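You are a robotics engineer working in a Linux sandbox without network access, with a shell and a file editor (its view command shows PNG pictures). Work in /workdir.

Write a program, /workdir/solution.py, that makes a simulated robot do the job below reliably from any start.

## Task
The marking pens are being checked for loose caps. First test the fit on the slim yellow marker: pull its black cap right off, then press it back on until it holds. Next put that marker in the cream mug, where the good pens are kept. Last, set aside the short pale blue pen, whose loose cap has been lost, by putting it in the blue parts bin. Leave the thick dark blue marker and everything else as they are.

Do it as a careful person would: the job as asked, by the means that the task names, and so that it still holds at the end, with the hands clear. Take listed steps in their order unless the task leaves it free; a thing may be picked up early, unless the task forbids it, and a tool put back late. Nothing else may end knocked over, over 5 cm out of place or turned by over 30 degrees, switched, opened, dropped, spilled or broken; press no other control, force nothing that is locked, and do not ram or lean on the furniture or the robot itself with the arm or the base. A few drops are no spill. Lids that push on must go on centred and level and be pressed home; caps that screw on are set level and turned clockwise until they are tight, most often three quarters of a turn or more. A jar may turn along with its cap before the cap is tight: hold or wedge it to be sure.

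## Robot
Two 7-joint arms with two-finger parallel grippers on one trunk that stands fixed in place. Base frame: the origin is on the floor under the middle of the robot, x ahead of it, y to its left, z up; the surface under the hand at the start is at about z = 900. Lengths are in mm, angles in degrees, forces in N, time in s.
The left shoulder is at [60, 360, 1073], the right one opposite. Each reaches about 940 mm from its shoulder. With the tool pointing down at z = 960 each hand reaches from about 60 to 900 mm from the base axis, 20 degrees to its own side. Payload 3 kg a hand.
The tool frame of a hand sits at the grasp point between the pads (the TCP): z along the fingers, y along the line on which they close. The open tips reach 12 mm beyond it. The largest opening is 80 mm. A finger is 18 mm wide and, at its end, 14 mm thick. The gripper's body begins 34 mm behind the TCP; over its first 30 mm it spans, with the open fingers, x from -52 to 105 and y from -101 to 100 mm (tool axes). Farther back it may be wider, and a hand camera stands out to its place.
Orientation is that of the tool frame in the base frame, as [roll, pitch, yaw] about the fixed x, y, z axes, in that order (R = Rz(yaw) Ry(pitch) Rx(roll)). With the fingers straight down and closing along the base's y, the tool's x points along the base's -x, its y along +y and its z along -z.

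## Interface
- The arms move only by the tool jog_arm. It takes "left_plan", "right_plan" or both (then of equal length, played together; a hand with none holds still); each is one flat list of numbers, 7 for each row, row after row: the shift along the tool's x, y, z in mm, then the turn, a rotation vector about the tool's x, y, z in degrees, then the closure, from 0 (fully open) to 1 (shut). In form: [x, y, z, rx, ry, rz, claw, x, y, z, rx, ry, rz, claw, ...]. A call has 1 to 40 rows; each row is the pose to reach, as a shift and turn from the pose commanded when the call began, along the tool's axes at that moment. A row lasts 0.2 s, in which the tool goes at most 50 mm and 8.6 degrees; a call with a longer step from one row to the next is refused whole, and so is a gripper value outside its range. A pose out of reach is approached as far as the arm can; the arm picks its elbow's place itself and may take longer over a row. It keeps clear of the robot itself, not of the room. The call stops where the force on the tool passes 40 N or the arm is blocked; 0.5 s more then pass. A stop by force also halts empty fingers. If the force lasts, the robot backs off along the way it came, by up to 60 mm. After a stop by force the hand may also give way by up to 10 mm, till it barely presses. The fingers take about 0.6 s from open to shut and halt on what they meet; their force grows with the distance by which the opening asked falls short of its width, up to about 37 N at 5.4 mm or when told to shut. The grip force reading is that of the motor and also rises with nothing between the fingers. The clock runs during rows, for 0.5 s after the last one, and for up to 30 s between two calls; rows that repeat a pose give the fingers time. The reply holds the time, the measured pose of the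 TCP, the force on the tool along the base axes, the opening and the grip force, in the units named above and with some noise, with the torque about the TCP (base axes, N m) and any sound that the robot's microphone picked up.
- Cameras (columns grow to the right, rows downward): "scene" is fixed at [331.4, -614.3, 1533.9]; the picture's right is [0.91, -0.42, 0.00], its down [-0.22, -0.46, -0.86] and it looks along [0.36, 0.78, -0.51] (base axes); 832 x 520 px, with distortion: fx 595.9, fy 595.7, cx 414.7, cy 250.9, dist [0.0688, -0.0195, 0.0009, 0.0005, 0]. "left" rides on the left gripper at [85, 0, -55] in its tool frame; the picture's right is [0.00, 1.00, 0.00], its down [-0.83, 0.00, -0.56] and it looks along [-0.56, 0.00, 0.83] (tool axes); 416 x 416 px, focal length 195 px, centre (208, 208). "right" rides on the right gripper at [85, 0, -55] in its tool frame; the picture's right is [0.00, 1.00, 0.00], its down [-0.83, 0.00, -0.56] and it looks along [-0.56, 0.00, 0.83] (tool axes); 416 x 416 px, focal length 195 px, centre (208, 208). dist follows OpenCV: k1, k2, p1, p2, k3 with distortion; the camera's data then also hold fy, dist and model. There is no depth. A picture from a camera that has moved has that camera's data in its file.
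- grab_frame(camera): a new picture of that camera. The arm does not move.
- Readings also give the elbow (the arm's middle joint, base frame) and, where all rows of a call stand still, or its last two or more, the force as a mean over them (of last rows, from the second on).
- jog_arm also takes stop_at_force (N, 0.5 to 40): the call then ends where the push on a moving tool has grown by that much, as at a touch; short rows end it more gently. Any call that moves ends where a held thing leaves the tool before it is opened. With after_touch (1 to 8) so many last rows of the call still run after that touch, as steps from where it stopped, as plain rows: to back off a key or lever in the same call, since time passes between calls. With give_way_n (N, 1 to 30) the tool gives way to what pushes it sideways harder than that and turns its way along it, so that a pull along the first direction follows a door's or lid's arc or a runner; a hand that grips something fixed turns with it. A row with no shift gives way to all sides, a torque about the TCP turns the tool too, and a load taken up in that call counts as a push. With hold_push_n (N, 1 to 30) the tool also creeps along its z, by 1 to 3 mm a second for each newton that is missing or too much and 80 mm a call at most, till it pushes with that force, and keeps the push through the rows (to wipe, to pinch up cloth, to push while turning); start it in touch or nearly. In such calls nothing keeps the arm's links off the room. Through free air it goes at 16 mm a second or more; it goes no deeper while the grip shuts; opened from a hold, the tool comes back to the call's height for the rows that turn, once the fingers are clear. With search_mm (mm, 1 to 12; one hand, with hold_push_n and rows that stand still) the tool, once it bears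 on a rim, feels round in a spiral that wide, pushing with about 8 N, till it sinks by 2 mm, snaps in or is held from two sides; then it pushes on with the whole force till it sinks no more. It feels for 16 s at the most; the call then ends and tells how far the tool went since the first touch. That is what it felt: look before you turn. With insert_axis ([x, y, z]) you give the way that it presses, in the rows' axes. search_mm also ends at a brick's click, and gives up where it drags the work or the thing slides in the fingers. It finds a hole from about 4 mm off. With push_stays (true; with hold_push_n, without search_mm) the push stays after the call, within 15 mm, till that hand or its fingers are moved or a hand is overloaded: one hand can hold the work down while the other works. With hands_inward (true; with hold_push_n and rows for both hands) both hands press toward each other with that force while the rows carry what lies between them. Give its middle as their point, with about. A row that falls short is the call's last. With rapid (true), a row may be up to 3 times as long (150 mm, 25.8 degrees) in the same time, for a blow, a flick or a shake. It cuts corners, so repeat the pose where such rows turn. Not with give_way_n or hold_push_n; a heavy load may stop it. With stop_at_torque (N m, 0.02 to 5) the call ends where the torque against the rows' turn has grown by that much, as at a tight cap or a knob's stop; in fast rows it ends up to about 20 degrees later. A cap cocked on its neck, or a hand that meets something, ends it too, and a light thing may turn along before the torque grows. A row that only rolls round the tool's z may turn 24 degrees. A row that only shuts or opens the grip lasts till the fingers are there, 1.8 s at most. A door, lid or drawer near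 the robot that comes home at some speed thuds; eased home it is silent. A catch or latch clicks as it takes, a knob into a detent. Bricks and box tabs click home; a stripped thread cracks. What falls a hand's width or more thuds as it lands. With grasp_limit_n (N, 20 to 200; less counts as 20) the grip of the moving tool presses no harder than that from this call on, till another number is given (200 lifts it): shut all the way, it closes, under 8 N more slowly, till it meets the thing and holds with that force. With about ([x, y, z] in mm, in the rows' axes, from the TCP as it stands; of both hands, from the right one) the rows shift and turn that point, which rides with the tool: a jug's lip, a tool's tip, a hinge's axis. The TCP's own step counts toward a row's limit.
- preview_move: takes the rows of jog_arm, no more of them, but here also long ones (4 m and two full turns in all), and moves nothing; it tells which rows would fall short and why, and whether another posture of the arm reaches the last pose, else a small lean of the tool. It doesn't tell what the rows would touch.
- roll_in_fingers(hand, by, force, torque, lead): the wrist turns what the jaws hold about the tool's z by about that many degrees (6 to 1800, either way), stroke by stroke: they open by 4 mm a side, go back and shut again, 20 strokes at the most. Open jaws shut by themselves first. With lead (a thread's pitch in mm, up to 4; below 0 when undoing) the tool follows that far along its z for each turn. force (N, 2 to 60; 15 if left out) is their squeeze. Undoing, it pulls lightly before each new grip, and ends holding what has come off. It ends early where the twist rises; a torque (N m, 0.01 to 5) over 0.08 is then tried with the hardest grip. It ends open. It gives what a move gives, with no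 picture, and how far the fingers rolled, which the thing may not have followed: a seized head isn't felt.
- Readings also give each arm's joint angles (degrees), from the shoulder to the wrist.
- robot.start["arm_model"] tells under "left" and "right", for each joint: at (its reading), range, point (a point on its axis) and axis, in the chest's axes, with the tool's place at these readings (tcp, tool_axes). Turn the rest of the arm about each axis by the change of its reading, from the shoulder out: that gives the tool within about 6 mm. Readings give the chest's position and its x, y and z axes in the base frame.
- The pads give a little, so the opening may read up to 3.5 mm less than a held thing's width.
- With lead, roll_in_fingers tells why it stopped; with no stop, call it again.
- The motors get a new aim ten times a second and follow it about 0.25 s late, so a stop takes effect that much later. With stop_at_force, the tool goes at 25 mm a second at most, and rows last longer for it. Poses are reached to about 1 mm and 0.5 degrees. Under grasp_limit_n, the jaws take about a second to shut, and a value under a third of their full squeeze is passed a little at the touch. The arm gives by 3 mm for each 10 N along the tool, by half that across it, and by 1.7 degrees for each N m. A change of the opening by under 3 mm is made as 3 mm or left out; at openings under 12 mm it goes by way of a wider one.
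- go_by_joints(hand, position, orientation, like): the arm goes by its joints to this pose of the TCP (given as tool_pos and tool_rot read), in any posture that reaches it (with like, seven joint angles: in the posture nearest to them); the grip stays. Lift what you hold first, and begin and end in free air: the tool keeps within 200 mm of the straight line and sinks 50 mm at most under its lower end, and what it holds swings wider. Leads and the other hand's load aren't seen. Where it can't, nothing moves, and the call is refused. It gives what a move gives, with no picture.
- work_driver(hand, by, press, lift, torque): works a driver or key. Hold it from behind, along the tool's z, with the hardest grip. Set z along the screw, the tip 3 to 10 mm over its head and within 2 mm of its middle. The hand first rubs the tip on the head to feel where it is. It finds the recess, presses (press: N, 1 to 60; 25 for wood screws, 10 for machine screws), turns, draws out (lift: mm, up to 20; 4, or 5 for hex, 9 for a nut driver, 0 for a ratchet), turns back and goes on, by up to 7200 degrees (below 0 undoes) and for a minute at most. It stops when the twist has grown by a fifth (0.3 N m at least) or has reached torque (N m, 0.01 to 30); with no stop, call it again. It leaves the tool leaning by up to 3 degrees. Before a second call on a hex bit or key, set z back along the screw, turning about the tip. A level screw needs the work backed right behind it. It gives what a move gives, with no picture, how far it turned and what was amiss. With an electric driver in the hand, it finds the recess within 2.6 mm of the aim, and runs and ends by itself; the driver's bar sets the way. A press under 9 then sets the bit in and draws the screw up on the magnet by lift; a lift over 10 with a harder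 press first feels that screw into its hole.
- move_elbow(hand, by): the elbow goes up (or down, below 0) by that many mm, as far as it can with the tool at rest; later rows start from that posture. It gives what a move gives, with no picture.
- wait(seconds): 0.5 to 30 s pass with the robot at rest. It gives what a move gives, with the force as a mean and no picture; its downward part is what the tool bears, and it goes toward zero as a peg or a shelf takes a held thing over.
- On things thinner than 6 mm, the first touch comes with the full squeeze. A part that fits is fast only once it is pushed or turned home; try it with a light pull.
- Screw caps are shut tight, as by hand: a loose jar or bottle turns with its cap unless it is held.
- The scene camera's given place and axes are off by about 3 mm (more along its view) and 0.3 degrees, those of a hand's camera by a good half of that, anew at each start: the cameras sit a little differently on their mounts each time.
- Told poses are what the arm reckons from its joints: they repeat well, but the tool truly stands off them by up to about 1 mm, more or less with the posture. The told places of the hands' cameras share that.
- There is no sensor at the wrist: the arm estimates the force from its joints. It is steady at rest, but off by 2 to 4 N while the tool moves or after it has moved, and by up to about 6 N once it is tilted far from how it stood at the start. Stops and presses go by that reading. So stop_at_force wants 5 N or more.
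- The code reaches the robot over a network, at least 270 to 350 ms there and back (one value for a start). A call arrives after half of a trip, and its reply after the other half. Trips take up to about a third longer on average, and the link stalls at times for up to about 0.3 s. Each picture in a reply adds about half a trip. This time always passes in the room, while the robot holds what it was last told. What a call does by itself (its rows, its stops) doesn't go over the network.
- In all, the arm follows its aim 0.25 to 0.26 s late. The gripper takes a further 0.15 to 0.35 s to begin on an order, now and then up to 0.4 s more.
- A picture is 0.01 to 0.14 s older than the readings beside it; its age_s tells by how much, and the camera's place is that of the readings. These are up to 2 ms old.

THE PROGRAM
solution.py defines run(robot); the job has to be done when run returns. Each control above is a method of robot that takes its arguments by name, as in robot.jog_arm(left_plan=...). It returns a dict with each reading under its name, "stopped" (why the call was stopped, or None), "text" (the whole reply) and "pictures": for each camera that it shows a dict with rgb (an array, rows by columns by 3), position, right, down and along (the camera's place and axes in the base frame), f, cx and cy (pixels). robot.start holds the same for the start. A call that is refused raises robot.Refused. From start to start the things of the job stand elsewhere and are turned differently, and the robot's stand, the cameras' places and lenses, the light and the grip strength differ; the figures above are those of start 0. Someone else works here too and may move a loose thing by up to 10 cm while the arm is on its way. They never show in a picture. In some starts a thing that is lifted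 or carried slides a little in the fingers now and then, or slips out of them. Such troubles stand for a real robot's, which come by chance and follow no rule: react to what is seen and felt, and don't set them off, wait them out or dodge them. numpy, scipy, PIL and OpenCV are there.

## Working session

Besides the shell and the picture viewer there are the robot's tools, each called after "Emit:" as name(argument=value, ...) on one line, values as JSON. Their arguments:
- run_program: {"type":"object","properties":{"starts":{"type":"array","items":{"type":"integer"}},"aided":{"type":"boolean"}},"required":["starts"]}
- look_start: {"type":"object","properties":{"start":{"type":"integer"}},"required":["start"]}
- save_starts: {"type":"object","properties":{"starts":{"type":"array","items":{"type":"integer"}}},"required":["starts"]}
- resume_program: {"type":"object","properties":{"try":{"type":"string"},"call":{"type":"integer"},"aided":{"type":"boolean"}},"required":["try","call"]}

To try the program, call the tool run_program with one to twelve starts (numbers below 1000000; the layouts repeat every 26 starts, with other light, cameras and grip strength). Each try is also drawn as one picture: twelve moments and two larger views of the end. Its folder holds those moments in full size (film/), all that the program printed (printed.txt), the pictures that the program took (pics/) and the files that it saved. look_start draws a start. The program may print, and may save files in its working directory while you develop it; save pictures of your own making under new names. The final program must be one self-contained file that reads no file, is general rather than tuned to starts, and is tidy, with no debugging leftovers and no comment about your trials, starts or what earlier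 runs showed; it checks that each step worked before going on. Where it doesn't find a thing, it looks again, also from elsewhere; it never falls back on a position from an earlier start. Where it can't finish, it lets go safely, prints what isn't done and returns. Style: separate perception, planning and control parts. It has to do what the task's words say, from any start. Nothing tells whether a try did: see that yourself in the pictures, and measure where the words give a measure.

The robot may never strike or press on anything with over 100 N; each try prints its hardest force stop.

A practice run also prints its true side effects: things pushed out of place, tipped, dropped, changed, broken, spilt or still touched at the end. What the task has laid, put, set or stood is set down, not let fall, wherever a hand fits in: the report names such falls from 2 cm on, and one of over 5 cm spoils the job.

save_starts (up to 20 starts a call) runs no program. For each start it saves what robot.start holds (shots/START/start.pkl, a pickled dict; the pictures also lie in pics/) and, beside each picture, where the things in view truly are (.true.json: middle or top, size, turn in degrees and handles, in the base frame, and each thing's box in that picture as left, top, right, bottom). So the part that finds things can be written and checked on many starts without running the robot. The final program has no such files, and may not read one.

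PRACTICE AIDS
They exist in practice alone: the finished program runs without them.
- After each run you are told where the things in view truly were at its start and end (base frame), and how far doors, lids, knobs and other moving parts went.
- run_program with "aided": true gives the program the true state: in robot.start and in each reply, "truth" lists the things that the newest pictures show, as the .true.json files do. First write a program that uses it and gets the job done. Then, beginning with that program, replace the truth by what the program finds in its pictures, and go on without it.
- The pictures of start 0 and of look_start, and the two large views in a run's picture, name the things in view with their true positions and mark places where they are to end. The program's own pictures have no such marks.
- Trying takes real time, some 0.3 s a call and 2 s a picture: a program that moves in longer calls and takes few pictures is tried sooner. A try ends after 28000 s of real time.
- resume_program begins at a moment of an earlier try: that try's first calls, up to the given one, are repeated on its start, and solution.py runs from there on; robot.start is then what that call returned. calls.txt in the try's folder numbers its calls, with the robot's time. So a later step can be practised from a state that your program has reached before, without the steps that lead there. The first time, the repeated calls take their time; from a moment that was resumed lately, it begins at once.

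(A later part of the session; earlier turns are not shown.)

Emit:
run_program(starts=[606,624,629,672,679,696,626,738,711,717,657,653], aided=false)

```text
start 606: the program ran to its end; ended at 426 s after 194 calls; force stops 0; side effects: flux pen was let fall 4 cm into its place; picture: runs/054_start606/film.png
truly, at the start (base frame, mm): bullet marker middle [660.0, -32.0, 908.0], turned -90.0 degrees; mug middle [585.0, 372.0, 947.0], turned 153.0 degrees; flux pen middle [582.0, -179.0, 910.0], turned -67.0 degrees; parts bin middle [892.0, 54.0, 962.0], turned 91.0 degrees; paint marker cap middle [605.0, 223.0, 912.0], turned -136.0 degrees; paint marker middle [567.0, 199.0, 912.0], turned -91.0 degrees; kitchen scale tare button middle [714.0, -285.0, 919.0], slid to -0.0 (shut 0.0, open 2.0); bullet marker cap middle [692.0, -17.0, 908.0], turned -134.0 degrees; spray bottle trigger middle [933.0, 410.0, 1125.0], turned to -0.0 degrees (shut 0.0, open 20.0); kitchen scale middle [800.0, -230.0, 909.0], turned -90.0 degrees; aluminium block middle [660.0, -390.0, 915.0], turned -90.0 degrees; sanding block middle [830.0, 220.0, 915.0], turned -85.0 degrees; sponge middle [800.0, 380.0, 916.0]
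truly, at the end (base frame, mm): bullet marker middle [603.0, 366.0, 951.0], turned 139.0 degrees; mug middle [585.0, 372.0, 947.0], turned 153.0 degrees; flux pen middle [820.0, 88.0, 914.0], turned -126.0 degrees; parts bin middle [892.0, 54.0, 962.0], turned 91.0 degrees; bullet marker cap middle [603.0, 366.0, 986.0], turned 139.0 degrees; paint marker middle [567.0, 199.0, 912.0], turned -91.0 degrees; paint marker cap middle [605.0, 223.0, 912.0], turned -136.0 degrees
truly, parts that move: kitchen scale tare button slides from 0 (shut) to 2 (open) mm: -0 at the start, -0 to -0 on the way, -0 at the end; spray bottle trigger turns from 0 (shut) to 20 (open) degrees: -0 at the start, -0 to -0 on the way, -0 at the end; desk fan vanes turns from 0 (shut) to 180 (open) degrees: 0 at the start, 0 to 0 on the way, 0 at the end; desk fan speed dial turns from 0 (shut) to 120 (open) degrees: 0 at the start, 0 to 0 on the way, 0 at the end
Setback: the end of the yellow marker is not where it should be.
Setback: a move was stopped (stopped in row 16 (right hand): the held thing left the tool; the commanded pose is now the measured one).
Setback: a move was stopped (stopped in row 22 (right hand): the held thing left the tool; the commanded pose is now the measured one).
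Setback: a move was stopped (stopped in row 22 (right hand): the held thing left the tool; the commanded pose is now the measured one).
The job is done.

start 624: the program ran to its end; ended at 187 s after 79 calls; force stops 0; side effects: flux pen was let fall 3 cm into its place; picture: runs/054_start624/film.png
truly, at the start (base frame, mm): bullet marker middle [660.0, 18.0, 908.0], turned -90.0 degrees; mug middle [715.0, 121.0, 947.0], turned 93.0 degrees; flux pen middle [582.0, -129.0, 910.0], turned -67.0 degrees; parts bin middle [900.0, 70.0, 962.0], turned -90.0 degrees; paint marker middle [567.0, 249.0, 912.0], turned -91.0 degrees; paint marker cap middle [605.0, 273.0, 912.0], turned -136.0 degrees; bullet marker cap middle [692.0, 33.0, 908.0], turned -134.0 degrees; sanding block middle [830.0, 270.0, 915.0], turned -85.0 degrees; spray bottle trigger middle [933.0, 460.0, 1125.0], turned to -0.0 degrees (shut 0.0, open 20.0); kitchen scale tare button middle [714.0, -235.0, 919.0], slid to -0.0 (shut 0.0, open 2.0)
truly, at the end (base frame, mm): bullet marker middle [714.0, 106.0, 951.0], turned 151.0 degrees; mug middle [715.0, 121.0, 947.0], turned 93.0 degrees; flux pen middle [823.0, 86.0, 914.0], turned 24.0 degrees; parts bin middle [900.0, 70.0, 962.0], turned -90.0 degrees; paint marker middle [567.0, 249.0, 912.0], turned -91.0 degrees; paint marker cap middle [605.0, 273.0, 912.0], turned -136.0 degrees; bullet marker cap middle [714.0, 106.0, 986.0], turned 151.0 degrees
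truly, parts that move: spray bottle trigger turns from 0 (shut) to 20 (open) degrees: -0 at the start, -0 to -0 on the way, -0 at the end; kitchen scale tare button slides from 0 (shut) to 2 (open) mm: -0 at the start, -0 to -0 on the way, -0 at the end
The job is done.

start 629: the program ran to its end; ended at 226 s after 91 calls; force stops 0; side effects: none; picture: runs/054_start629/film.png
truly, at the start (base frame, mm): bullet marker middle [610.0, 68.0, 908.0], turned -90.0 degrees; mug middle [646.0, 186.0, 947.0], turned 82.0 degrees; flux pen middle [532.0, -79.0, 910.0], turned -67.0 degrees; parts bin middle [852.0, 80.0, 962.0], turned -97.0 degrees; paint marker cap middle [555.0, 323.0, 912.0], turned -136.0 degrees; spray bottle trigger middle [883.0, 510.0, 1125.0], turned to -0.0 degrees (shut 0.0, open 20.0); paint marker middle [517.0, 299.0, 912.0], turned -91.0 degrees; sanding block middle [780.0, 320.0, 915.0], turned -85.0 degrees; sponge middle [750.0, 480.0, 916.0]; bullet marker cap middle [642.0, 83.0, 908.0], turned -134.0 degrees; desk fan vanes middle [787.0, 714.0, 1165.0], turned to 0.0 degrees (shut 0.0, open 180.0); spray bottle middle [920.0, 510.0, 1035.0], turned 0.0 degrees
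truly, at the end (base frame, mm): mug middle [646.0, 186.0, 947.0], turned 82.0 degrees; flux pen middle [886.0, 89.0, 914.0], turned -84.0 degrees; parts bin middle [852.0, 80.0, 962.0], turned -97.0 degrees; paint marker middle [517.0, 299.0, 912.0], turned -91.0 degrees; bullet marker cap middle [651.0, 166.0, 986.0], turned 118.0 degrees; paint marker cap middle [555.0, 323.0, 912.0], turned -136.0 degrees; aluminium block middle [610.0, -290.0, 915.0], turned -90.0 degrees
truly, parts that move: spray bottle trigger turns from 0 (shut) to 20 (open) degrees: -0 at the start, -0 to -0 on the way, -0 at the end; desk fan vanes turns from 0 (shut) to 180 (open) degrees: 0 at the start, 0 to 0 on the way, 0 at the end; kitchen scale tare button slides from 0 (shut) to 2 (open) mm: -0 at the start, -0 to -0 on the way, -0 at the end
The job is done.

start 672: the program ran to its end; ended at 311 s after 135 calls; force stops 0; side effects: none; picture: runs/054_start672/film.png
truly, at the start (base frame, mm): bullet marker middle [610.0, 68.0, 908.0], turned -90.0 degrees; mug middle [591.0, 448.0, 947.0], turned -148.0 degrees; flux pen middle [532.0, -79.0, 910.0], turned -67.0 degrees; parts bin middle [850.0, 120.0, 962.0], turned -90.0 degrees; paint marker cap middle [555.0, 323.0, 912.0], turned -136.0 degrees; paint marker middle [517.0, 299.0, 912.0], turned -91.0 degrees; spray bottle trigger middle [883.0, 510.0, 1125.0], turned to -0.0 degrees (shut 0.0, open 20.0); kitchen scale tare button middle [664.0, -185.0, 919.0], slid to -0.0 (shut 0.0, open 2.0); sanding block middle [780.0, 320.0, 915.0], turned -85.0 degrees; sponge middle [750.0, 480.0, 916.0]; bullet marker cap middle [642.0, 83.0, 908.0], turned -134.0 degrees; kitchen scale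 middle [750.0, -130.0, 909.0], turned -90.0 degrees; aluminium block middle [610.0, -290.0, 915.0], turned -90.0 degrees; desk fan vanes middle [787.0, 714.0, 1165.0], turned to 0.0 degrees (shut 0.0, open 180.0)
truly, at the end (base frame, mm): mug middle [591.0, 448.0, 947.0], turned -148.0 degrees; flux pen middle [903.0, 131.0, 914.0], turned 124.0 degrees; parts bin middle [850.0, 120.0, 962.0], turned -90.0 degrees; bullet marker cap middle [606.0, 460.0, 986.0], turned 136.0 degrees; paint marker middle [517.0, 299.0, 912.0], turned -91.0 degrees; paint marker cap middle [555.0, 323.0, 912.0], turned -136.0 degrees; aluminium block middle [610.0, -290.0, 915.0], turned -90.0 degrees
truly, parts that move: spray bottle trigger turns from 0 (shut) to 20 (open) degrees: -0 at the start, -0 to -0 on the way, -0 at the end; kitchen scale tare button slides from 0 (shut) to 2 (open) mm: -0 at the start, -0 to -0 on the way, -0 at the end; desk fan vanes turns from 0 (shut) to 180 (open) degrees: 0 at the start, 0 to 0 on the way, 0 at the end; desk fan speed dial turns from 0 (shut) to 120 (open) degrees: 0 at the start, 0 to 0 on the way, 0 at the end
Setback: a move was stopped (stopped in row 3 (left hand): the held thing left the tool; the commanded pose is now the measured one).
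The job is done.

start 679: the program ran to its end; ended at 186 s after 80 calls; force stops 0; side effects: none; picture: runs/054_start679/film.png
truly, at the start (base frame, mm): bullet marker middle [610.0, -32.0, 908.0], turned -90.0 degrees; mug middle [677.0, 200.0, 947.0], turned 98.0 degrees; flux pen middle [532.0, -179.0, 910.0], turned -67.0 degrees; parts bin middle [850.0, 20.0, 962.0], turned -90.0 degrees; paint marker cap middle [555.0, 223.0, 912.0], turned -136.0 degrees; spray bottle trigger middle [883.0, 410.0, 1125.0], turned to -0.0 degrees (shut 0.0, open 20.0); paint marker middle [517.0, 199.0, 912.0], turned -91.0 degrees; kitchen scale tare button middle [664.0, -285.0, 919.0], slid to -0.0 (shut 0.0, open 2.0); aluminium block middle [610.0, -390.0, 915.0], turned -90.0 degrees; sponge middle [750.0, 380.0, 916.0]; sanding block middle [780.0, 220.0, 915.0], turned -85.0 degrees; kitchen scale middle [750.0, -230.0, 909.0], turned -90.0 degrees; desk fan vanes middle [787.0, 614.0, 1165.0], turned to 0.0 degrees (shut 0.0, open 180.0); spray bottle middle [920.0, 410.0, 1035.0], turned 0.0 degrees; guide rail middle [580.0, 550.0, 907.0], turned -90.0 degrees
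truly, at the end (base frame, mm): mug middle [677.0, 200.0, 947.0], turned 98.0 degrees; flux pen middle [883.0, 27.0, 914.0], turned -65.0 degrees; parts bin middle [850.0, 20.0, 962.0], turned -90.0 degrees; bullet marker cap middle [679.0, 184.0, 986.0], turned 136.0 degrees; paint marker cap middle [555.0, 223.0, 912.0], turned -136.0 degrees; paint marker middle [517.0, 199.0, 912.0], turned -91.0 degrees; spray bottle trigger middle [883.0, 410.0, 1125.0], turned to -0.0 degrees (shut 0.0, open 20.0); guide rail middle [580.0, 550.0, 907.0], turned -90.0 degrees; sponge middle [750.0, 380.0, 916.0]; desk fan vanes middle [787.0, 614.0, 1165.0], turned to 0.0 degrees (shut 0.0, open 180.0)
truly, parts that move: spray bottle trigger turns from 0 (shut) to 20 (open) degrees: -0 at the start, -0 to -0 on the way, -0 at the end; kitchen scale tare button slides from 0 (shut) to 2 (open) mm: -0 at the start, -0 to -0 on the way, -0 at the end; desk fan vanes turns from 0 (shut) to 180 (open) degrees: 0 at the start, 0 to 0 on the way, 0 at the end; desk fan speed dial turns from 0 (shut) to 120 (open) degrees: 0 at the start, 0 to 0 on the way, 0 at the end
The job is done.

start 696: the program ran to its end; ended at 208 s after 82 calls; force stops 0; side effects: none; picture: runs/054_start696/film.png
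truly, at the start (base frame, mm): bullet marker middle [660.0, 68.0, 908.0], turned -90.0 degrees; mug middle [720.0, 199.0, 947.0], turned -1.0 degrees; flux pen middle [582.0, -79.0, 910.0], turned -67.0 degrees; parts bin middle [956.0, 99.0, 962.0], turned 177.0 degrees; paint marker cap middle [605.0, 323.0, 912.0], turned -136.0 degrees; paint marker middle [567.0, 299.0, 912.0], turned -91.0 degrees; spray bottle trigger middle [933.0, 510.0, 1125.0], turned to -0.0 degrees (shut 0.0, open 20.0); sanding block middle [830.0, 320.0, 915.0], turned -85.0 degrees; sponge middle [800.0, 480.0, 916.0]; kitchen scale tare button middle [714.0, -185.0, 919.0], slid to -0.0 (shut 0.0, open 2.0); aluminium block middle [660.0, -290.0, 915.0], turned -90.0 degrees; bullet marker cap middle [692.0, 83.0, 908.0], turned -134.0 degrees
truly, at the end (base frame, mm): bullet marker middle [702.0, 201.0, 951.0], turned 135.0 degrees; mug middle [720.0, 199.0, 947.0], turned -1.0 degrees; flux pen middle [950.0, 195.0, 914.0], turned -99.0 degrees; parts bin middle [956.0, 99.0, 962.0], turned 177.0 degrees; paint marker middle [567.0, 299.0, 912.0], turned -91.0 degrees; bullet marker cap middle [702.0, 201.0, 986.0], turned 135.0 degrees; paint marker cap middle [605.0, 323.0, 912.0], turned -136.0 degrees
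truly, parts that move: spray bottle trigger turns from 0 (shut) to 20 (open) degrees: -0 at the start, -0 to -0 on the way, -0 at the end; kitchen scale tare button slides from 0 (shut) to 2 (open) mm: -0 at the start, -0 to -0 on the way, -0 at the end
The job is done.

start 626: the program ran to its end; ended at 180 s after 79 calls; force stops 0; side effects: none; picture: runs/054_start626/film.png
truly, at the start (base frame, mm): bullet marker middle [610.0, 18.0, 908.0], turned -90.0 degrees; mug middle [539.0, 137.0, 947.0], turned 172.0 degrees; flux pen middle [532.0, -129.0, 910.0], turned -67.0 degrees; parts bin middle [817.0, 103.0, 962.0], turned -97.0 degrees; kitchen scale tare button middle [664.0, -235.0, 919.0], slid to -0.0 (shut 0.0, open 2.0); aluminium block middle [610.0, -340.0, 915.0], turned -90.0 degrees; kitchen scale middle [750.0, -180.0, 909.0], turned -90.0 degrees; paint marker middle [517.0, 249.0, 912.0], turned -91.0 degrees; bullet marker cap middle [642.0, 33.0, 908.0], turned -134.0 degrees; paint marker cap middle [555.0, 273.0, 912.0], turned -136.0 degrees
truly, at the end (base frame, mm): bullet marker middle [557.0, 136.0, 951.0], turned 141.0 degrees; mug middle [539.0, 137.0, 947.0], turned 172.0 degrees; flux pen middle [870.0, 119.0, 914.0], turned -57.0 degrees; parts bin middle [817.0, 103.0, 962.0], turned -97.0 degrees; bullet marker cap middle [557.0, 136.0, 986.0], turned 141.0 degrees; paint marker middle [517.0, 249.0, 912.0], turned -91.0 degrees; paint marker cap middle [555.0, 273.0, 912.0], turned -136.0 degrees
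truly, parts that move: kitchen scale tare button slides from 0 (shut) to 2 (open) mm: -0 at the start, -0 to -0 on the way, -0 at the end; spray bottle trigger turns from 0 (shut) to 20 (open) degrees: -0 at the start, -0 to -0 on the way, -0 at the end
The job is done.

start 738: the program ran to its end; ended at 311 s after 140 calls; force stops 0; side effects: none; picture: runs/054_start738/film.png
truly, at the start (base frame, mm): bullet marker middle [660.0, 68.0, 908.0], turned -90.0 degrees; mug middle [560.0, 174.0, 947.0], turned -19.0 degrees; flux pen middle [582.0, -79.0, 910.0], turned -67.0 degrees; parts bin middle [900.0, 120.0, 962.0], turned -90.0 degrees; paint marker middle [567.0, 299.0, 912.0], turned -91.0 degrees; paint marker cap middle [605.0, 323.0, 912.0], turned -136.0 degrees; aluminium block middle [660.0, -290.0, 915.0], turned -90.0 degrees
truly, at the end (base frame, mm): mug middle [560.0, 174.0, 947.0], turned -19.0 degrees; flux pen middle [832.0, 93.0, 914.0], turned 95.0 degrees; parts bin middle [900.0, 120.0, 962.0], turned -90.0 degrees; bullet marker cap middle [544.0, 180.0, 986.0], turned 133.0 degrees; paint marker middle [567.0, 299.0, 912.0], turned -91.0 degrees; paint marker cap middle [605.0, 323.0, 912.0], turned -136.0 degrees
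truly, parts that move: kitchen scale tare button slides from 0 (shut) to 2 (open) mm: -0 at the start, -0 to -0 on the way, -0 at the end; spray bottle trigger turns from 0 (shut) to 20 (open) degrees: -0 at the start, -0 to -0 on the way, -0 at the end
Setback: a move was stopped (stopped in row 7 (right hand): the held thing left the tool; the commanded pose is now the measured one).
Setback: the end of the pale blue pen is not where it should be.
The job is done.

start 711: the program ran to its end; ended at 176 s after 80 calls; force stops 0; side effects: none; picture: runs/054_start711/film.png
truly, at the start (base frame, mm): bullet marker middle [660.0, -32.0, 908.0], turned -90.0 degrees; mug middle [617.0, 81.0, 947.0], turned -15.0 degrees; flux pen middle [582.0, -179.0, 910.0], turned -67.0 degrees; parts bin middle [885.0, 10.0, 962.0], turned -111.0 degrees; paint marker middle [567.0, 199.0, 912.0], turned -91.0 degrees; paint marker cap middle [605.0, 223.0, 912.0], turned -136.0 degrees; aluminium block middle [660.0, -390.0, 915.0], turned -90.0 degrees; kitchen scale tare button middle [714.0, -285.0, 919.0], slid to -0.0 (shut 0.0, open 2.0)
truly, at the end (base frame, mm): mug middle [617.0, 81.0, 947.0], turned -15.0 degrees; flux pen middle [827.0, 24.0, 914.0], turned -31.0 degrees; parts bin middle [885.0, 10.0, 962.0], turned -111.0 degrees; bullet marker cap middle [603.0, 86.0, 986.0], turned 124.0 degrees; paint marker middle [567.0, 199.0, 912.0], turned -91.0 degrees; paint marker cap middle [605.0, 223.0, 912.0], turned -136.0 degrees
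truly, parts that move: kitchen scale tare button slides from 0 (shut) to 2 (open) mm: -0 at the start, -0 to -0 on the way, -0 at the end; spray bottle trigger turns from 0 (shut) to 20 (open) degrees: -0 at the start, -0 to -0 on the way, -0 at the end
The job is done.

start 717: the program ran to its end; ended at 288 s after 122 calls; force stops 0; side effects: flux pen was let fall 3 cm into its place; picture: runs/054_start717/film.png
truly, at the start (base frame, mm): bullet marker middle [710.0, 18.0, 908.0], turned -90.0 degrees; mug middle [694.0, 387.0, 947.0], turned 116.0 degrees; flux pen middle [632.0, -129.0, 910.0], turned -67.0 degrees; parts bin middle [937.0, 70.0, 962.0], turned 75.0 degrees; kitchen scale tare button middle [764.0, -235.0, 919.0], slid to -0.0 (shut 0.0, open 2.0); paint marker middle [617.0, 249.0, 912.0], turned -91.0 degrees; aluminium block middle [710.0, -340.0, 915.0], turned -90.0 degrees; paint marker cap middle [655.0, 273.0, 912.0], turned -136.0 degrees; bullet marker cap middle [742.0, 33.0, 908.0], turned -134.0 degrees; kitchen scale middle [850.0, -180.0, 909.0], turned -90.0 degrees
truly, at the end (base frame, mm): bullet marker middle [705.0, 372.0, 951.0], turned 135.0 degrees; mug middle [694.0, 387.0, 947.0], turned 116.0 degrees; flux pen middle [880.0, 115.0, 914.0], turned -114.0 degrees; parts bin middle [937.0, 70.0, 962.0], turned 75.0 degrees; bullet marker cap middle [705.0, 372.0, 986.0], turned 135.0 degrees; paint marker middle [617.0, 249.0, 912.0], turned -91.0 degrees; paint marker cap middle [655.0, 273.0, 912.0], turned -136.0 degrees
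truly, parts that move: kitchen scale tare button slides from 0 (shut) to 2 (open) mm: -0 at the start, -0 to -0 on the way, -0 at the end; spray bottle trigger turns from 0 (shut) to 20 (open) degrees: -0 at the start, -0 to -0 on the way, -0 at the end; desk fan vanes turns from 0 (shut) to 180 (open) degrees: 0 at the start, 0 to 0 on the way, 0 at the end; desk fan speed dial turns from 0 (shut) to 120 (open) degrees: 0 at the start, 0 to 0 on the way, 0 at the end
Setback: a move was stopped (stopped in row 4 (right hand): the held thing left the tool; the commanded pose is now the measured one).
Setback: a move was stopped (stopped in row 21 (right hand): the held thing left the tool; the commanded pose is now the measured one).
The job is done.

start 657: the program ran to its end; ended at 206 s after 80 calls; force stops 0; side effects: none; picture: runs/054_start657/film.png
truly, at the start (base frame, mm): bullet marker middle [660.0, 18.0, 908.0], turned -90.0 degrees; mug middle [654.0, 372.0, 947.0], turned 5.0 degrees; flux pen middle [582.0, -129.0, 910.0], turned -67.0 degrees; parts bin middle [875.0, 36.0, 962.0], turned 99.0 degrees; kitchen scale tare button middle [714.0, -235.0, 919.0], slid to -0.0 (shut 0.0, open 2.0); aluminium block middle [660.0, -340.0, 915.0], turned -90.0 degrees; spray bottle trigger middle [933.0, 460.0, 1125.0], turned to -0.0 degrees (shut 0.0, open 20.0); kitchen scale middle [800.0, -180.0, 909.0], turned -90.0 degrees; paint marker cap middle [605.0, 273.0, 912.0], turned -136.0 degrees; paint marker middle [567.0, 249.0, 912.0], turned -91.0 degrees; bullet marker cap middle [692.0, 33.0, 908.0], turned -134.0 degrees; desk fan vanes middle [837.0, 664.0, 1165.0], turned to 0.0 degrees (shut 0.0, open 180.0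)
truly, at the end (base frame, mm): bullet marker middle [638.0, 371.0, 951.0], turned 134.0 degrees; mug middle [654.0, 372.0, 947.0], turned 5.0 degrees; flux pen middle [916.0, 65.0, 914.0], turned -123.0 degrees; parts bin middle [875.0, 36.0, 962.0], turned 99.0 degrees; bullet marker cap middle [638.0, 371.0, 986.0], turned 134.0 degrees; paint marker middle [567.0, 249.0, 912.0], turned -91.0 degrees; paint marker cap middle [605.0, 273.0, 912.0], turned -136.0 degrees
truly, parts that move: kitchen scale tare button slides from 0 (shut) to 2 (open) mm: -0 at the start, -0 to -0 on the way, -0 at the end; spray bottle trigger turns from 0 (shut) to 20 (open) degrees: -0 at the start, -0 to -0 on the way, -0 at the end; desk fan vanes turns from 0 (shut) to 180 (open) degrees: 0 at the start, 0 to 0 on the way, 0 at the end; desk fan speed dial turns from 0 (shut) to 120 (open) degrees: 0 at the start, 0 to 0 on the way, 0 at the end
The job is done.

start 653: the program ran to its end; ended at 221 s after 91 calls; force stops 0; side effects: none; picture: runs/054_start653/film.png
truly, at the start (base frame, mm): bullet marker middle [610.0, -32.0, 908.0], turned -90.0 degrees; mug middle [677.0, 200.0, 947.0], turned 98.0 degrees; flux pen middle [532.0, -179.0, 910.0], turned -67.0 degrees; parts bin middle [850.0, 20.0, 962.0], turned -90.0 degrees; paint marker cap middle [555.0, 223.0, 912.0], turned -136.0 degrees; paint marker middle [517.0, 199.0, 912.0], turned -91.0 degrees; kitchen scale tare button middle [664.0, -285.0, 919.0], slid to -0.0 (shut 0.0, open 2.0); kitchen scale middle [750.0, -230.0, 909.0], turned -90.0 degrees; spray bottle trigger middle [883.0, 410.0, 1125.0], turned to -0.0 degrees (shut 0.0, open 20.0); aluminium block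 middle [610.0, -390.0, 915.0], turned -90.0 degrees; sponge middle [750.0, 380.0, 916.0]; bullet marker cap middle [642.0, -17.0, 908.0], turned -134.0 degrees; sanding block middle [780.0, 220.0, 915.0], turned -85.0 degrees; desk fan vanes middle [787.0, 614.0, 1165.0], turned to 0.0 degrees (shut 0.0, open 180.0)
truly, at the end (base frame, mm): bullet marker middle [677.0, 188.0, 951.0], turned 135.0 degrees; mug middle [677.0, 200.0, 947.0], turned 98.0 degrees; flux pen middle [876.0, 54.0, 914.0], turned 112.0 degrees; parts bin middle [850.0, 20.0, 962.0], turned -90.0 degrees; bullet marker cap middle [677.0, 188.0, 986.0], turned 139.0 degrees; paint marker cap middle [555.0, 223.0, 912.0], turned -136.0 degrees; paint marker middle [517.0, 199.0, 912.0], turned -91.0 degrees; sponge middle [750.0, 380.0, 916.0]
truly, parts that move: kitchen scale tare button slides from 0 (shut) to 2 (open) mm: -0 at the start, -0 to -0 on the way, -0 at the end; spray bottle trigger turns from 0 (shut) to 20 (open) degrees: -0 at the start, -0 to -0 on the way, -0 at the end; desk fan vanes turns from 0 (shut) to 180 (open) degrees: 0 at the start, 0 to 0 on the way, 0 at the end
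The job is done.
```

Emit:
run_program(starts=[152,153,154,155,156,157,158,159,160,161,162,163], aided=false)

```text
start 152: the program ran to its end; ended at 336 s after 158 calls; force stops 0; side effects: none; picture: runs/055_start152/film.png
truly, at the start (base frame, mm): bullet marker middle [610.0, 68.0, 908.0], turned -90.0 degrees; mug middle [591.0, 448.0, 947.0], turned -148.0 degrees; flux pen middle [532.0, -79.0, 910.0], turned -67.0 degrees; parts bin middle [850.0, 120.0, 962.0], turned -90.0 degrees; kitchen scale tare button middle [664.0, -185.0, 919.0], slid to -0.0 (shut 0.0, open 2.0); bullet marker cap middle [642.0, 83.0, 908.0], turned -134.0 degrees; paint marker middle [517.0, 299.0, 912.0], turned -91.0 degrees; paint marker cap middle [555.0, 323.0, 912.0], turned -136.0 degrees; kitchen scale middle [750.0, -130.0, 909.0], turned -90.0 degrees; aluminium block middle [610.0, -290.0, 915.0], turned -90.0 degrees
truly, at the end (base frame, mm): bullet marker middle [608.0, 460.0, 951.0], turned 108.0 degrees; mug middle [591.0, 448.0, 947.0], turned -148.0 degrees; flux pen middle [880.0, 123.0, 914.0], turned -113.0 degrees; parts bin middle [850.0, 120.0, 962.0], turned -90.0 degrees; bullet marker cap middle [608.0, 460.0, 986.0], turned 121.0 degrees; paint marker middle [517.0, 299.0, 912.0], turned -91.0 degrees; paint marker cap middle [555.0, 323.0, 912.0], turned -136.0 degrees; aluminium block middle [610.0, -290.0, 915.0], turned -90.0 degrees
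truly, parts that move: kitchen scale tare button slides from 0 (shut) to 2 (open) mm: -0 at the start, -0 to -0 on the way, -0 at the end; spray bottle trigger turns from 0 (shut) to 20 (open) degrees: -0 at the start, -0 to -0 on the way, -0 at the end; desk fan vanes turns from 0 (shut) to 180 (open) degrees: 0 at the start, 0 to 0 on the way, 0 at the end; desk fan speed dial turns from 0 (shut) to 120 (open) degrees: 0 at the start, 0 to 0 on the way, 0 at the end
Setback: a move was stopped (stopped in row 9 (right hand): the held thing left the tool; the commanded pose is now the measured one).
Setback: a move was stopped (stopped in row 13 (right hand): the held thing left the tool; the commanded pose is now the measured one).
Setback: a move was stopped (stopped in row 3 (left hand): the held thing left the tool; the commanded pose is now the measured one).
The job is done.

start 153: the program ran to its end; ended at 186 s after 81 calls; force stops 0; side effects: none; picture: runs/055_start153/film.png
truly, at the start (base frame, mm): bullet marker middle [660.0, 18.0, 908.0], turned -90.0 degrees; mug middle [704.0, 162.0, 947.0], turned 90.0 degrees; flux pen middle [582.0, -129.0, 910.0], turned -67.0 degrees; parts bin middle [900.0, 70.0, 962.0], turned -90.0 degrees; aluminium block middle [660.0, -340.0, 915.0], turned -90.0 degrees; kitchen scale tare button middle [714.0, -235.0, 919.0], slid to -0.0 (shut 0.0, open 2.0); kitchen scale middle [800.0, -180.0, 909.0], turned -90.0 degrees; paint marker middle [567.0, 249.0, 912.0], turned -91.0 degrees; paint marker cap middle [605.0, 273.0, 912.0], turned -136.0 degrees
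truly, at the end (base frame, mm): bullet marker middle [704.0, 145.0, 951.0], turned 135.0 degrees; mug middle [704.0, 162.0, 947.0], turned 90.0 degrees; flux pen middle [872.0, 82.0, 914.0], turned -58.0 degrees; parts bin middle [900.0, 70.0, 962.0], turned -90.0 degrees; paint marker middle [567.0, 249.0, 912.0], turned -91.0 degrees; paint marker cap middle [605.0, 273.0, 912.0], turned -136.0 degrees; bullet marker cap middle [704.0, 145.0, 986.0], turned 134.0 degrees
truly, parts that move: kitchen scale tare button slides from 0 (shut) to 2 (open) mm: -0 at the start, -0 to -0 on the way, -0 at the end; spray bottle trigger turns from 0 (shut) to 20 (open) degrees: -0 at the start, -0 to -0 on the way, -0 at the end
The job is done.

start 154: the program ran to its end; ended at 135 s after 69 calls; force stops 0; side effects: none; picture: runs/055_start154/film.png
truly, at the start (base frame, mm): bullet marker middle [660.0, 18.0, 908.0], turned -90.0 degrees; mug middle [626.0, 379.0, 947.0], turned 141.0 degrees; flux pen middle [582.0, -129.0, 910.0], turned -67.0 degrees; parts bin middle [887.0, 69.0, 962.0], turned 0.0 degrees; paint marker cap middle [605.0, 273.0, 912.0], turned -136.0 degrees; kitchen scale tare button middle [714.0, -235.0, 919.0], slid to -0.0 (shut 0.0, open 2.0); paint marker middle [567.0, 249.0, 912.0], turned -91.0 degrees; aluminium block middle [660.0, -340.0, 915.0], turned -90.0 degrees; kitchen scale middle [800.0, -180.0, 909.0], turned -90.0 degrees; spray bottle trigger middle [933.0, 460.0, 1125.0], turned to -0.0 degrees (shut 0.0, open 20.0); desk fan vanes middle [837.0, 664.0, 1165.0], turned to 0.0 degrees (shut 0.0, open 180.0); sponge middle [800.0, 430.0, 916.0]; guide rail middle [630.0, 600.0, 907.0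], turned -90.0 degrees; bullet marker cap middle [692.0, 33.0, 908.0], turned -134.0 degrees
truly, at the end (base frame, mm): bullet marker middle [635.0, 378.0, 951.0], turned 134.0 degrees; mug middle [626.0, 379.0, 947.0], turned 141.0 degrees; flux pen middle [582.0, -129.0, 910.0], turned -67.0 degrees; parts bin middle [887.0, 69.0, 962.0], turned 0.0 degrees; bullet marker cap middle [627.0, 387.0, 985.0], turned 134.0 degrees; paint marker middle [567.0, 249.0, 912.0], turned -91.0 degrees; paint marker cap middle [605.0, 273.0, 912.0], turned -136.0 degrees
truly, parts that move: kitchen scale tare button slides from 0 (shut) to 2 (open) mm: -0 at the start, -0 to -0 on the way, -0 at the end; spray bottle trigger turns from 0 (shut) to 20 (open) degrees: -0 at the start, -0 to -0 on the way, -0 at the end; desk fan vanes turns from 0 (shut) to 180 (open) degrees: 0 at the start, 0 to 0 on the way, 0 at the end; desk fan speed dial turns from 0 (shut) to 120 (open) degrees: 0 at the start, 0 to 0 on the way, 0 at the end
Stopping, because the yellow marker is nowhere to be seen.
Not done: test the marker's cap and put the marker in the mug; put the pale blue pen in the bin.

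start 155: the program ran to its end; ended at 185 s after 81 calls; force stops 0; side effects: none; picture: runs/055_start155/film.png
truly, at the start (base frame, mm): bullet marker middle [610.0, 18.0, 908.0], turned -90.0 degrees; mug middle [682.0, 241.0, 947.0], turned 98.0 degrees; flux pen middle [532.0, -129.0, 910.0], turned -67.0 degrees; parts bin middle [845.0, 57.0, 962.0], turned -76.0 degrees; kitchen scale tare button middle [664.0, -235.0, 919.0], slid to -0.0 (shut 0.0, open 2.0); aluminium block middle [610.0, -340.0, 915.0], turned -90.0 degrees; paint marker middle [517.0, 249.0, 912.0], turned -91.0 degrees; paint marker cap middle [555.0, 273.0, 912.0], turned -136.0 degrees; kitchen scale middle [750.0, -180.0, 909.0], turned -90.0 degrees
truly, at the end (base frame, mm): bullet marker middle [684.0, 224.0, 951.0], turned 133.0 degrees; mug middle [682.0, 241.0, 947.0], turned 98.0 degrees; flux pen middle [880.0, 82.0, 914.0], turned -70.0 degrees; parts bin middle [845.0, 57.0, 962.0], turned -76.0 degrees; bullet marker cap middle [684.0, 224.0, 986.0], turned 133.0 degrees; paint marker middle [517.0, 249.0, 912.0], turned -91.0 degrees; paint marker cap middle [555.0, 273.0, 912.0], turned -136.0 degrees
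truly, parts that move: kitchen scale tare button slides from 0 (shut) to 2 (open) mm: -0 at the start, -0 to -0 on the way, -0 at the end; spray bottle trigger turns from 0 (shut) to 20 (open) degrees: -0 at the start, -0 to -0 on the way, -0 at the end
The job is done.

start 156: the program ran to its end; ended at 431 s after 204 calls; force stops 0; side effects: none; picture: runs/055_start156/film.png
truly, at the start (base frame, mm): bullet marker middle [660.0, 18.0, 908.0], turned -90.0 degrees; mug middle [715.0, 121.0, 947.0], turned 93.0 degrees; flux pen middle [582.0, -129.0, 910.0], turned -67.0 degrees; parts bin middle [900.0, 70.0, 962.0], turned -90.0 degrees; aluminium block middle [660.0, -340.0, 915.0], turned -90.0 degrees; kitchen scale tare button middle [714.0, -235.0, 919.0], slid to -0.0 (shut 0.0, open 2.0); paint marker middle [567.0, 249.0, 912.0], turned -91.0 degrees
truly, at the end (base frame, mm): bullet marker middle [705.0, 189.0, 951.0], turned 135.0 degrees; mug middle [701.0, 208.0, 947.0], turned 91.0 degrees; flux pen middle [875.0, 66.0, 914.0], turned 138.0 degrees; parts bin middle [900.0, 70.0, 962.0], turned -90.0 degrees; paint marker middle [567.0, 249.0, 912.0], turned -91.0 degrees; paint marker cap middle [605.0, 273.0, 912.0], turned -136.0 degrees; bullet marker cap middle [705.0, 189.0, 986.0], turned 135.0 degrees
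truly, parts that move: kitchen scale tare button slides from 0 (shut) to 2 (open) mm: -0 at the start, -0 to -0 on the way, -0 at the end; spray bottle trigger turns from 0 (shut) to 20 (open) degrees: -0 at the start, -0 to -0 on the way, -0 at the end
Setback: a move was stopped (stopped in row 4 (right hand): the held thing left the tool; the commanded pose is now the measured one).
Setback: the end of the pale blue pen is not where it should be.
The job is done.

start 157: the program ran to its end; ended at 229 s after 102 calls; force stops 0; side effects: none; picture: runs/055_start157/film.png
truly, at the start (base frame, mm): bullet marker middle [610.0, 18.0, 908.0], turned -90.0 degrees; mug middle [517.0, 142.0, 947.0], turned -175.0 degrees; flux pen middle [532.0, -129.0, 910.0], turned -67.0 degrees; parts bin middle [839.0, 43.0, 962.0], turned -68.0 degrees; paint marker middle [517.0, 249.0, 912.0], turned -91.0 degrees; paint marker cap middle [555.0, 273.0, 912.0], turned -136.0 degrees; kitchen scale tare button middle [664.0, -235.0, 919.0], slid to -0.0 (shut 0.0, open 2.0); bullet marker cap middle [642.0, 33.0, 908.0], turned -134.0 degrees; aluminium block middle [610.0, -340.0, 915.0], turned -90.0 degrees
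truly, at the end (base frame, mm): mug middle [517.0, 142.0, 947.0], turned -175.0 degrees; flux pen middle [871.0, 56.0, 914.0], turned -52.0 degrees; parts bin middle [839.0, 43.0, 962.0], turned -68.0 degrees; bullet marker cap middle [537.0, 145.0, 986.0], turned 135.0 degrees; paint marker middle [517.0, 249.0, 912.0], turned -91.0 degrees; paint marker cap middle [555.0, 273.0, 912.0], turned -136.0 degrees
truly, parts that move: kitchen scale tare button slides from 0 (shut) to 2 (open) mm: -0 at the start, -0 to -0 on the way, -0 at the end; spray bottle trigger turns from 0 (shut) to 20 (open) degrees: -0 at the start, -0 to -0 on the way, -0 at the end
Setback: a move was stopped (stopped in row 21 (right hand): the held thing left the tool; the commanded pose is now the measured one).
The job is done.

start 158: the program ran to its end; ended at 180 s after 79 calls; force stops 0; side effects: none; picture: runs/055_start158/film.png
truly, at the start (base frame, mm): bullet marker middle [610.0, 18.0, 908.0], turned -90.0 degrees; mug middle [539.0, 138.0, 947.0], turned 172.0 degrees; flux pen middle [532.0, -129.0, 910.0], turned -67.0 degrees; parts bin middle [817.0, 103.0, 962.0], turned -97.0 degrees; paint marker cap middle [555.0, 273.0, 912.0], turned -136.0 degrees; paint marker middle [517.0, 249.0, 912.0], turned -91.0 degrees; sanding block middle [780.0, 270.0, 915.0], turned -85.0 degrees; spray bottle trigger middle [883.0, 460.0, 1125.0], turned to -0.0 degrees (shut 0.0, open 20.0); bullet marker cap middle [642.0, 33.0, 908.0], turned -134.0 degrees; sponge middle [750.0, 430.0, 916.0]
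truly, at the end (base frame, mm): bullet marker middle [557.0, 137.0, 951.0], turned 117.0 degrees; mug middle [539.0, 138.0, 947.0], turned 172.0 degrees; flux pen middle [833.0, 99.0, 914.0], turned 83.0 degrees; parts bin middle [817.0, 103.0, 962.0], turned -97.0 degrees; bullet marker cap middle [557.0, 137.0, 986.0], turned 118.0 degrees; paint marker middle [517.0, 249.0, 912.0], turned -91.0 degrees; paint marker cap middle [555.0, 273.0, 912.0], turned -136.0 degrees
truly, parts that move: spray bottle trigger turns from 0 (shut) to 20 (open) degrees: -0 at the start, -0 to -0 on the way, -0 at the end; kitchen scale tare button slides from 0 (shut) to 2 (open) mm: -0 at the start, -0 to -0 on the way, -0 at the end
The job is done.

start 159: the program ran to its end; ended at 286 s after 123 calls; force stops 0; side effects: none; picture: runs/055_start159/film.png
truly, at the start (base frame, mm): bullet marker middle [610.0, -32.0, 908.0], turned -90.0 degrees; mug middle [677.0, 200.0, 947.0], turned 98.0 degrees; flux pen middle [532.0, -179.0, 910.0], turned -67.0 degrees; parts bin middle [850.0, 20.0, 962.0], turned -90.0 degrees; kitchen scale tare button middle [664.0, -285.0, 919.0], slid to -0.0 (shut 0.0, open 2.0); aluminium block middle [610.0, -390.0, 915.0], turned -90.0 degrees; kitchen scale middle [750.0, -230.0, 909.0], turned -90.0 degrees; paint marker cap middle [555.0, 223.0, 912.0], turned -136.0 degrees; bullet marker cap middle [642.0, -17.0, 908.0], turned -134.0 degrees; spray bottle trigger middle [883.0, 410.0, 1125.0], turned to -0.0 degrees (shut 0.0, open 20.0); paint marker middle [517.0, 199.0, 912.0], turned -91.0 degrees; desk fan vanes middle [787.0, 614.0, 1165.0], turned to 0.0 degrees (shut 0.0, open 180.0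)
truly, at the end (base frame, mm): mug middle [677.0, 200.0, 947.0], turned 98.0 degrees; flux pen middle [879.0, 68.0, 914.0], turned -72.0 degrees; parts bin middle [850.0, 20.0, 962.0], turned -90.0 degrees; bullet marker cap middle [678.0, 183.0, 986.0], turned 151.0 degrees; paint marker cap middle [555.0, 223.0, 912.0], turned -136.0 degrees; paint marker middle [517.0, 199.0, 912.0], turned -91.0 degrees; sponge middle [750.0, 380.0, 916.0]
truly, parts that move: kitchen scale tare button slides from 0 (shut) to 2 (open) mm: -0 at the start, -0 to -0 on the way, -0 at the end; spray bottle trigger turns from 0 (shut) to 20 (open) degrees: -0 at the start, -0 to -0 on the way, -0 at the end; desk fan vanes turns from 0 (shut) to 180 (open) degrees: 0 at the start, 0 to 0 on the way, 0 at the end
Setback: a move was stopped (stopped in row 4 (right hand): the held thing left the tool; the commanded pose is now the measured one).
Setback: a move was stopped (stopped in row 1 (right hand): the held thing left the tool; the commanded pose is now the measured one).
The job is done.

start 160: the program ran to its end; ended at 184 s after 80 calls; force stops 0; side effects: none; picture: runs/055_start160/film.png
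truly, at the start (base frame, mm): bullet marker middle [610.0, -32.0, 908.0], turned -90.0 degrees; mug middle [646.0, 110.0, 947.0], turned -85.0 degrees; flux pen middle [532.0, -179.0, 910.0], turned -67.0 degrees; parts bin middle [837.0, -3.0, 962.0], turned -77.0 degrees; paint marker middle [517.0, 199.0, 912.0], turned -91.0 degrees; paint marker cap middle [555.0, 223.0, 912.0], turned -136.0 degrees; aluminium block middle [610.0, -390.0, 915.0], turned -90.0 degrees; kitchen scale tare button middle [664.0, -285.0, 919.0], slid to -0.0 (shut 0.0, open 2.0); bullet marker cap middle [642.0, -17.0, 908.0], turned -134.0 degrees
truly, at the end (base frame, mm): bullet marker middle [645.0, 130.0, 951.0], turned 135.0 degrees; mug middle [646.0, 110.0, 947.0], turned -85.0 degrees; flux pen middle [873.0, 20.0, 914.0], turned -79.0 degrees; parts bin middle [837.0, -3.0, 962.0], turned -77.0 degrees; bullet marker cap middle [645.0, 130.0, 986.0], turned 135.0 degrees; paint marker cap middle [555.0, 223.0, 912.0], turned -136.0 degrees; paint marker middle [517.0, 199.0, 912.0], turned -91.0 degrees; guide rail middle [580.0, 550.0, 907.0], turned -90.0 degrees; sponge middle [750.0, 380.0, 916.0]; desk fan vanes middle [787.0, 614.0, 1165.0], turned to 0.0 degrees (shut 0.0, open 180.0)
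truly, parts that move: kitchen scale tare button slides from 0 (shut) to 2 (open) mm: -0 at the start, -0 to -0 on the way, -0 at the end; spray bottle trigger turns from 0 (shut) to 20 (open) degrees: -0 at the start, -0 to -0 on the way, -0 at the end; desk fan vanes turns from 0 (shut) to 180 (open) degrees: 0 at the start, 0 to 0 on the way, 0 at the end; top side bench drawer slides from 0 (shut) to 420 (open) mm: -0 at the start, -0 to -0 on the way, -0 at the end
The job is done.

start 161: the program ran to its end; ended at 187 s after 80 calls; force stops 0; side effects: none; picture: runs/055_start161/film.png
truly, at the start (base frame, mm): bullet marker middle [610.0, 68.0, 908.0], turned -90.0 degrees; mug middle [646.0, 186.0, 947.0], turned 82.0 degrees; flux pen middle [532.0, -79.0, 910.0], turned -67.0 degrees; parts bin middle [852.0, 80.0, 962.0], turned -96.0 degrees; paint marker middle [517.0, 299.0, 912.0], turned -91.0 degrees; paint marker cap middle [555.0, 323.0, 912.0], turned -136.0 degrees; kitchen scale tare button middle [664.0, -185.0, 919.0], slid to -0.0 (shut 0.0, open 2.0); aluminium block middle [610.0, -290.0, 915.0], turned -90.0 degrees; bullet marker cap middle [642.0, 83.0, 908.0], turned -134.0 degrees; kitchen scale middle [750.0, -130.0, 909.0], turned -90.0 degrees; sanding block middle [780.0, 320.0, 915.0], turned -85.0 degrees
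truly, at the end (base frame, mm): bullet marker middle [645.0, 171.0, 951.0], turned 134.0 degrees; mug middle [646.0, 186.0, 947.0], turned 82.0 degrees; flux pen middle [892.0, 91.0, 914.0], turned -57.0 degrees; parts bin middle [852.0, 80.0, 962.0], turned -97.0 degrees; bullet marker cap middle [645.0, 171.0, 986.0], turned 134.0 degrees; paint marker middle [517.0, 299.0, 912.0], turned -91.0 degrees; paint marker cap middle [555.0, 323.0, 912.0], turned -136.0 degrees; aluminium block middle [610.0, -290.0, 915.0], turned -90.0 degrees
truly, parts that move: kitchen scale tare button slides from 0 (shut) to 2 (open) mm: -0 at the start, -0 to -0 on the way, -0 at the end
The job is done.

start 162: the program ran to its end; ended at 197 s after 80 calls; force stops 0; side effects: none; picture: runs/055_start162/film.png
truly, at the start (base frame, mm): bullet marker middle [610.0, 18.0, 908.0], turned -90.0 degrees; mug middle [568.0, 135.0, 947.0], turned -26.0 degrees; flux pen middle [532.0, -129.0, 910.0], turned -67.0 degrees; parts bin middle [834.0, 67.0, 962.0], turned -84.0 degrees; paint marker middle [517.0, 249.0, 912.0], turned -91.0 degrees; paint marker cap middle [555.0, 273.0, 912.0], turned -136.0 degrees; bullet marker cap middle [642.0, 33.0, 908.0], turned -134.0 degrees; sanding block middle [780.0, 270.0, 915.0], turned -85.0 degrees; kitchen scale tare button middle [664.0, -235.0, 919.0], slid to -0.0 (shut 0.0, open 2.0); aluminium block middle [610.0, -340.0, 915.0], turned -90.0 degrees
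truly, at the end (base frame, mm): bullet marker middle [554.0, 144.0, 951.0], turned 168.0 degrees; mug middle [568.0, 135.0, 947.0], turned -26.0 degrees; flux pen middle [884.0, 86.0, 914.0], turned 145.0 degrees; parts bin middle [834.0, 67.0, 962.0], turned -84.0 degrees; bullet marker cap middle [554.0, 144.0, 986.0], turned 136.0 degrees; paint marker middle [517.0, 249.0, 912.0], turned -91.0 degrees; paint marker cap middle [555.0, 273.0, 912.0], turned -136.0 degrees
truly, parts that move: kitchen scale tare button slides from 0 (shut) to 2 (open) mm: -0 at the start, -0 to -0 on the way, -0 at the end; spray bottle trigger turns from 0 (shut) to 20 (open) degrees: -0 at the start, -0 to -0 on the way, -0 at the end
The job is done.

start 163: the program ran to its end; ended at 226 s after 96 calls; force stops 0; side effects: none; picture: runs/055_start163/film.png
truly, at the start (base frame, mm): bullet marker middle [660.0, 18.0, 908.0], turned -90.0 degrees; mug middle [654.0, 372.0, 947.0], turned 5.0 degrees; flux pen middle [582.0, -129.0, 910.0], turned -67.0 degrees; parts bin middle [875.0, 36.0, 962.0], turned 99.0 degrees; paint marker middle [567.0, 249.0, 912.0], turned -91.0 degrees; paint marker cap middle [605.0, 273.0, 912.0], turned -136.0 degrees
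truly, at the end (base frame, mm): bullet marker middle [635.0, 372.0, 951.0], turned -92.0 degrees; mug middle [654.0, 372.0, 947.0], turned 5.0 degrees; flux pen middle [939.0, 67.0, 914.0], turned -99.0 degrees; parts bin middle [875.0, 36.0, 962.0], turned 99.0 degrees; bullet marker cap middle [635.0, 372.0, 986.0], turned -93.0 degrees; paint marker middle [567.0, 249.0, 912.0], turned -91.0 degrees; paint marker cap middle [605.0, 273.0, 912.0], turned -136.0 degrees
truly, parts that move: spray bottle trigger turns from 0 (shut) to 20 (open) degrees: -0 at the start, -0 to -0 on the way, -0 at the end; desk fan vanes turns from 0 (shut) to 180 (open) degrees: 0 at the start, 0 to 0 on the way, 0 at the end; desk fan speed dial turns from 0 (shut) to 120 (open) degrees: 0 at the start, 0 to 0 on the way, 0 at the end; kitchen scale tare button slides from 0 (shut) to 2 (open) mm: -0 at the start, -0 to -0 on the way, -0 at the end
Setback: a move was stopped (stopped in row 4 (right hand): the held thing left the tool; the commanded pose is now the measured one).
The job is done.
```

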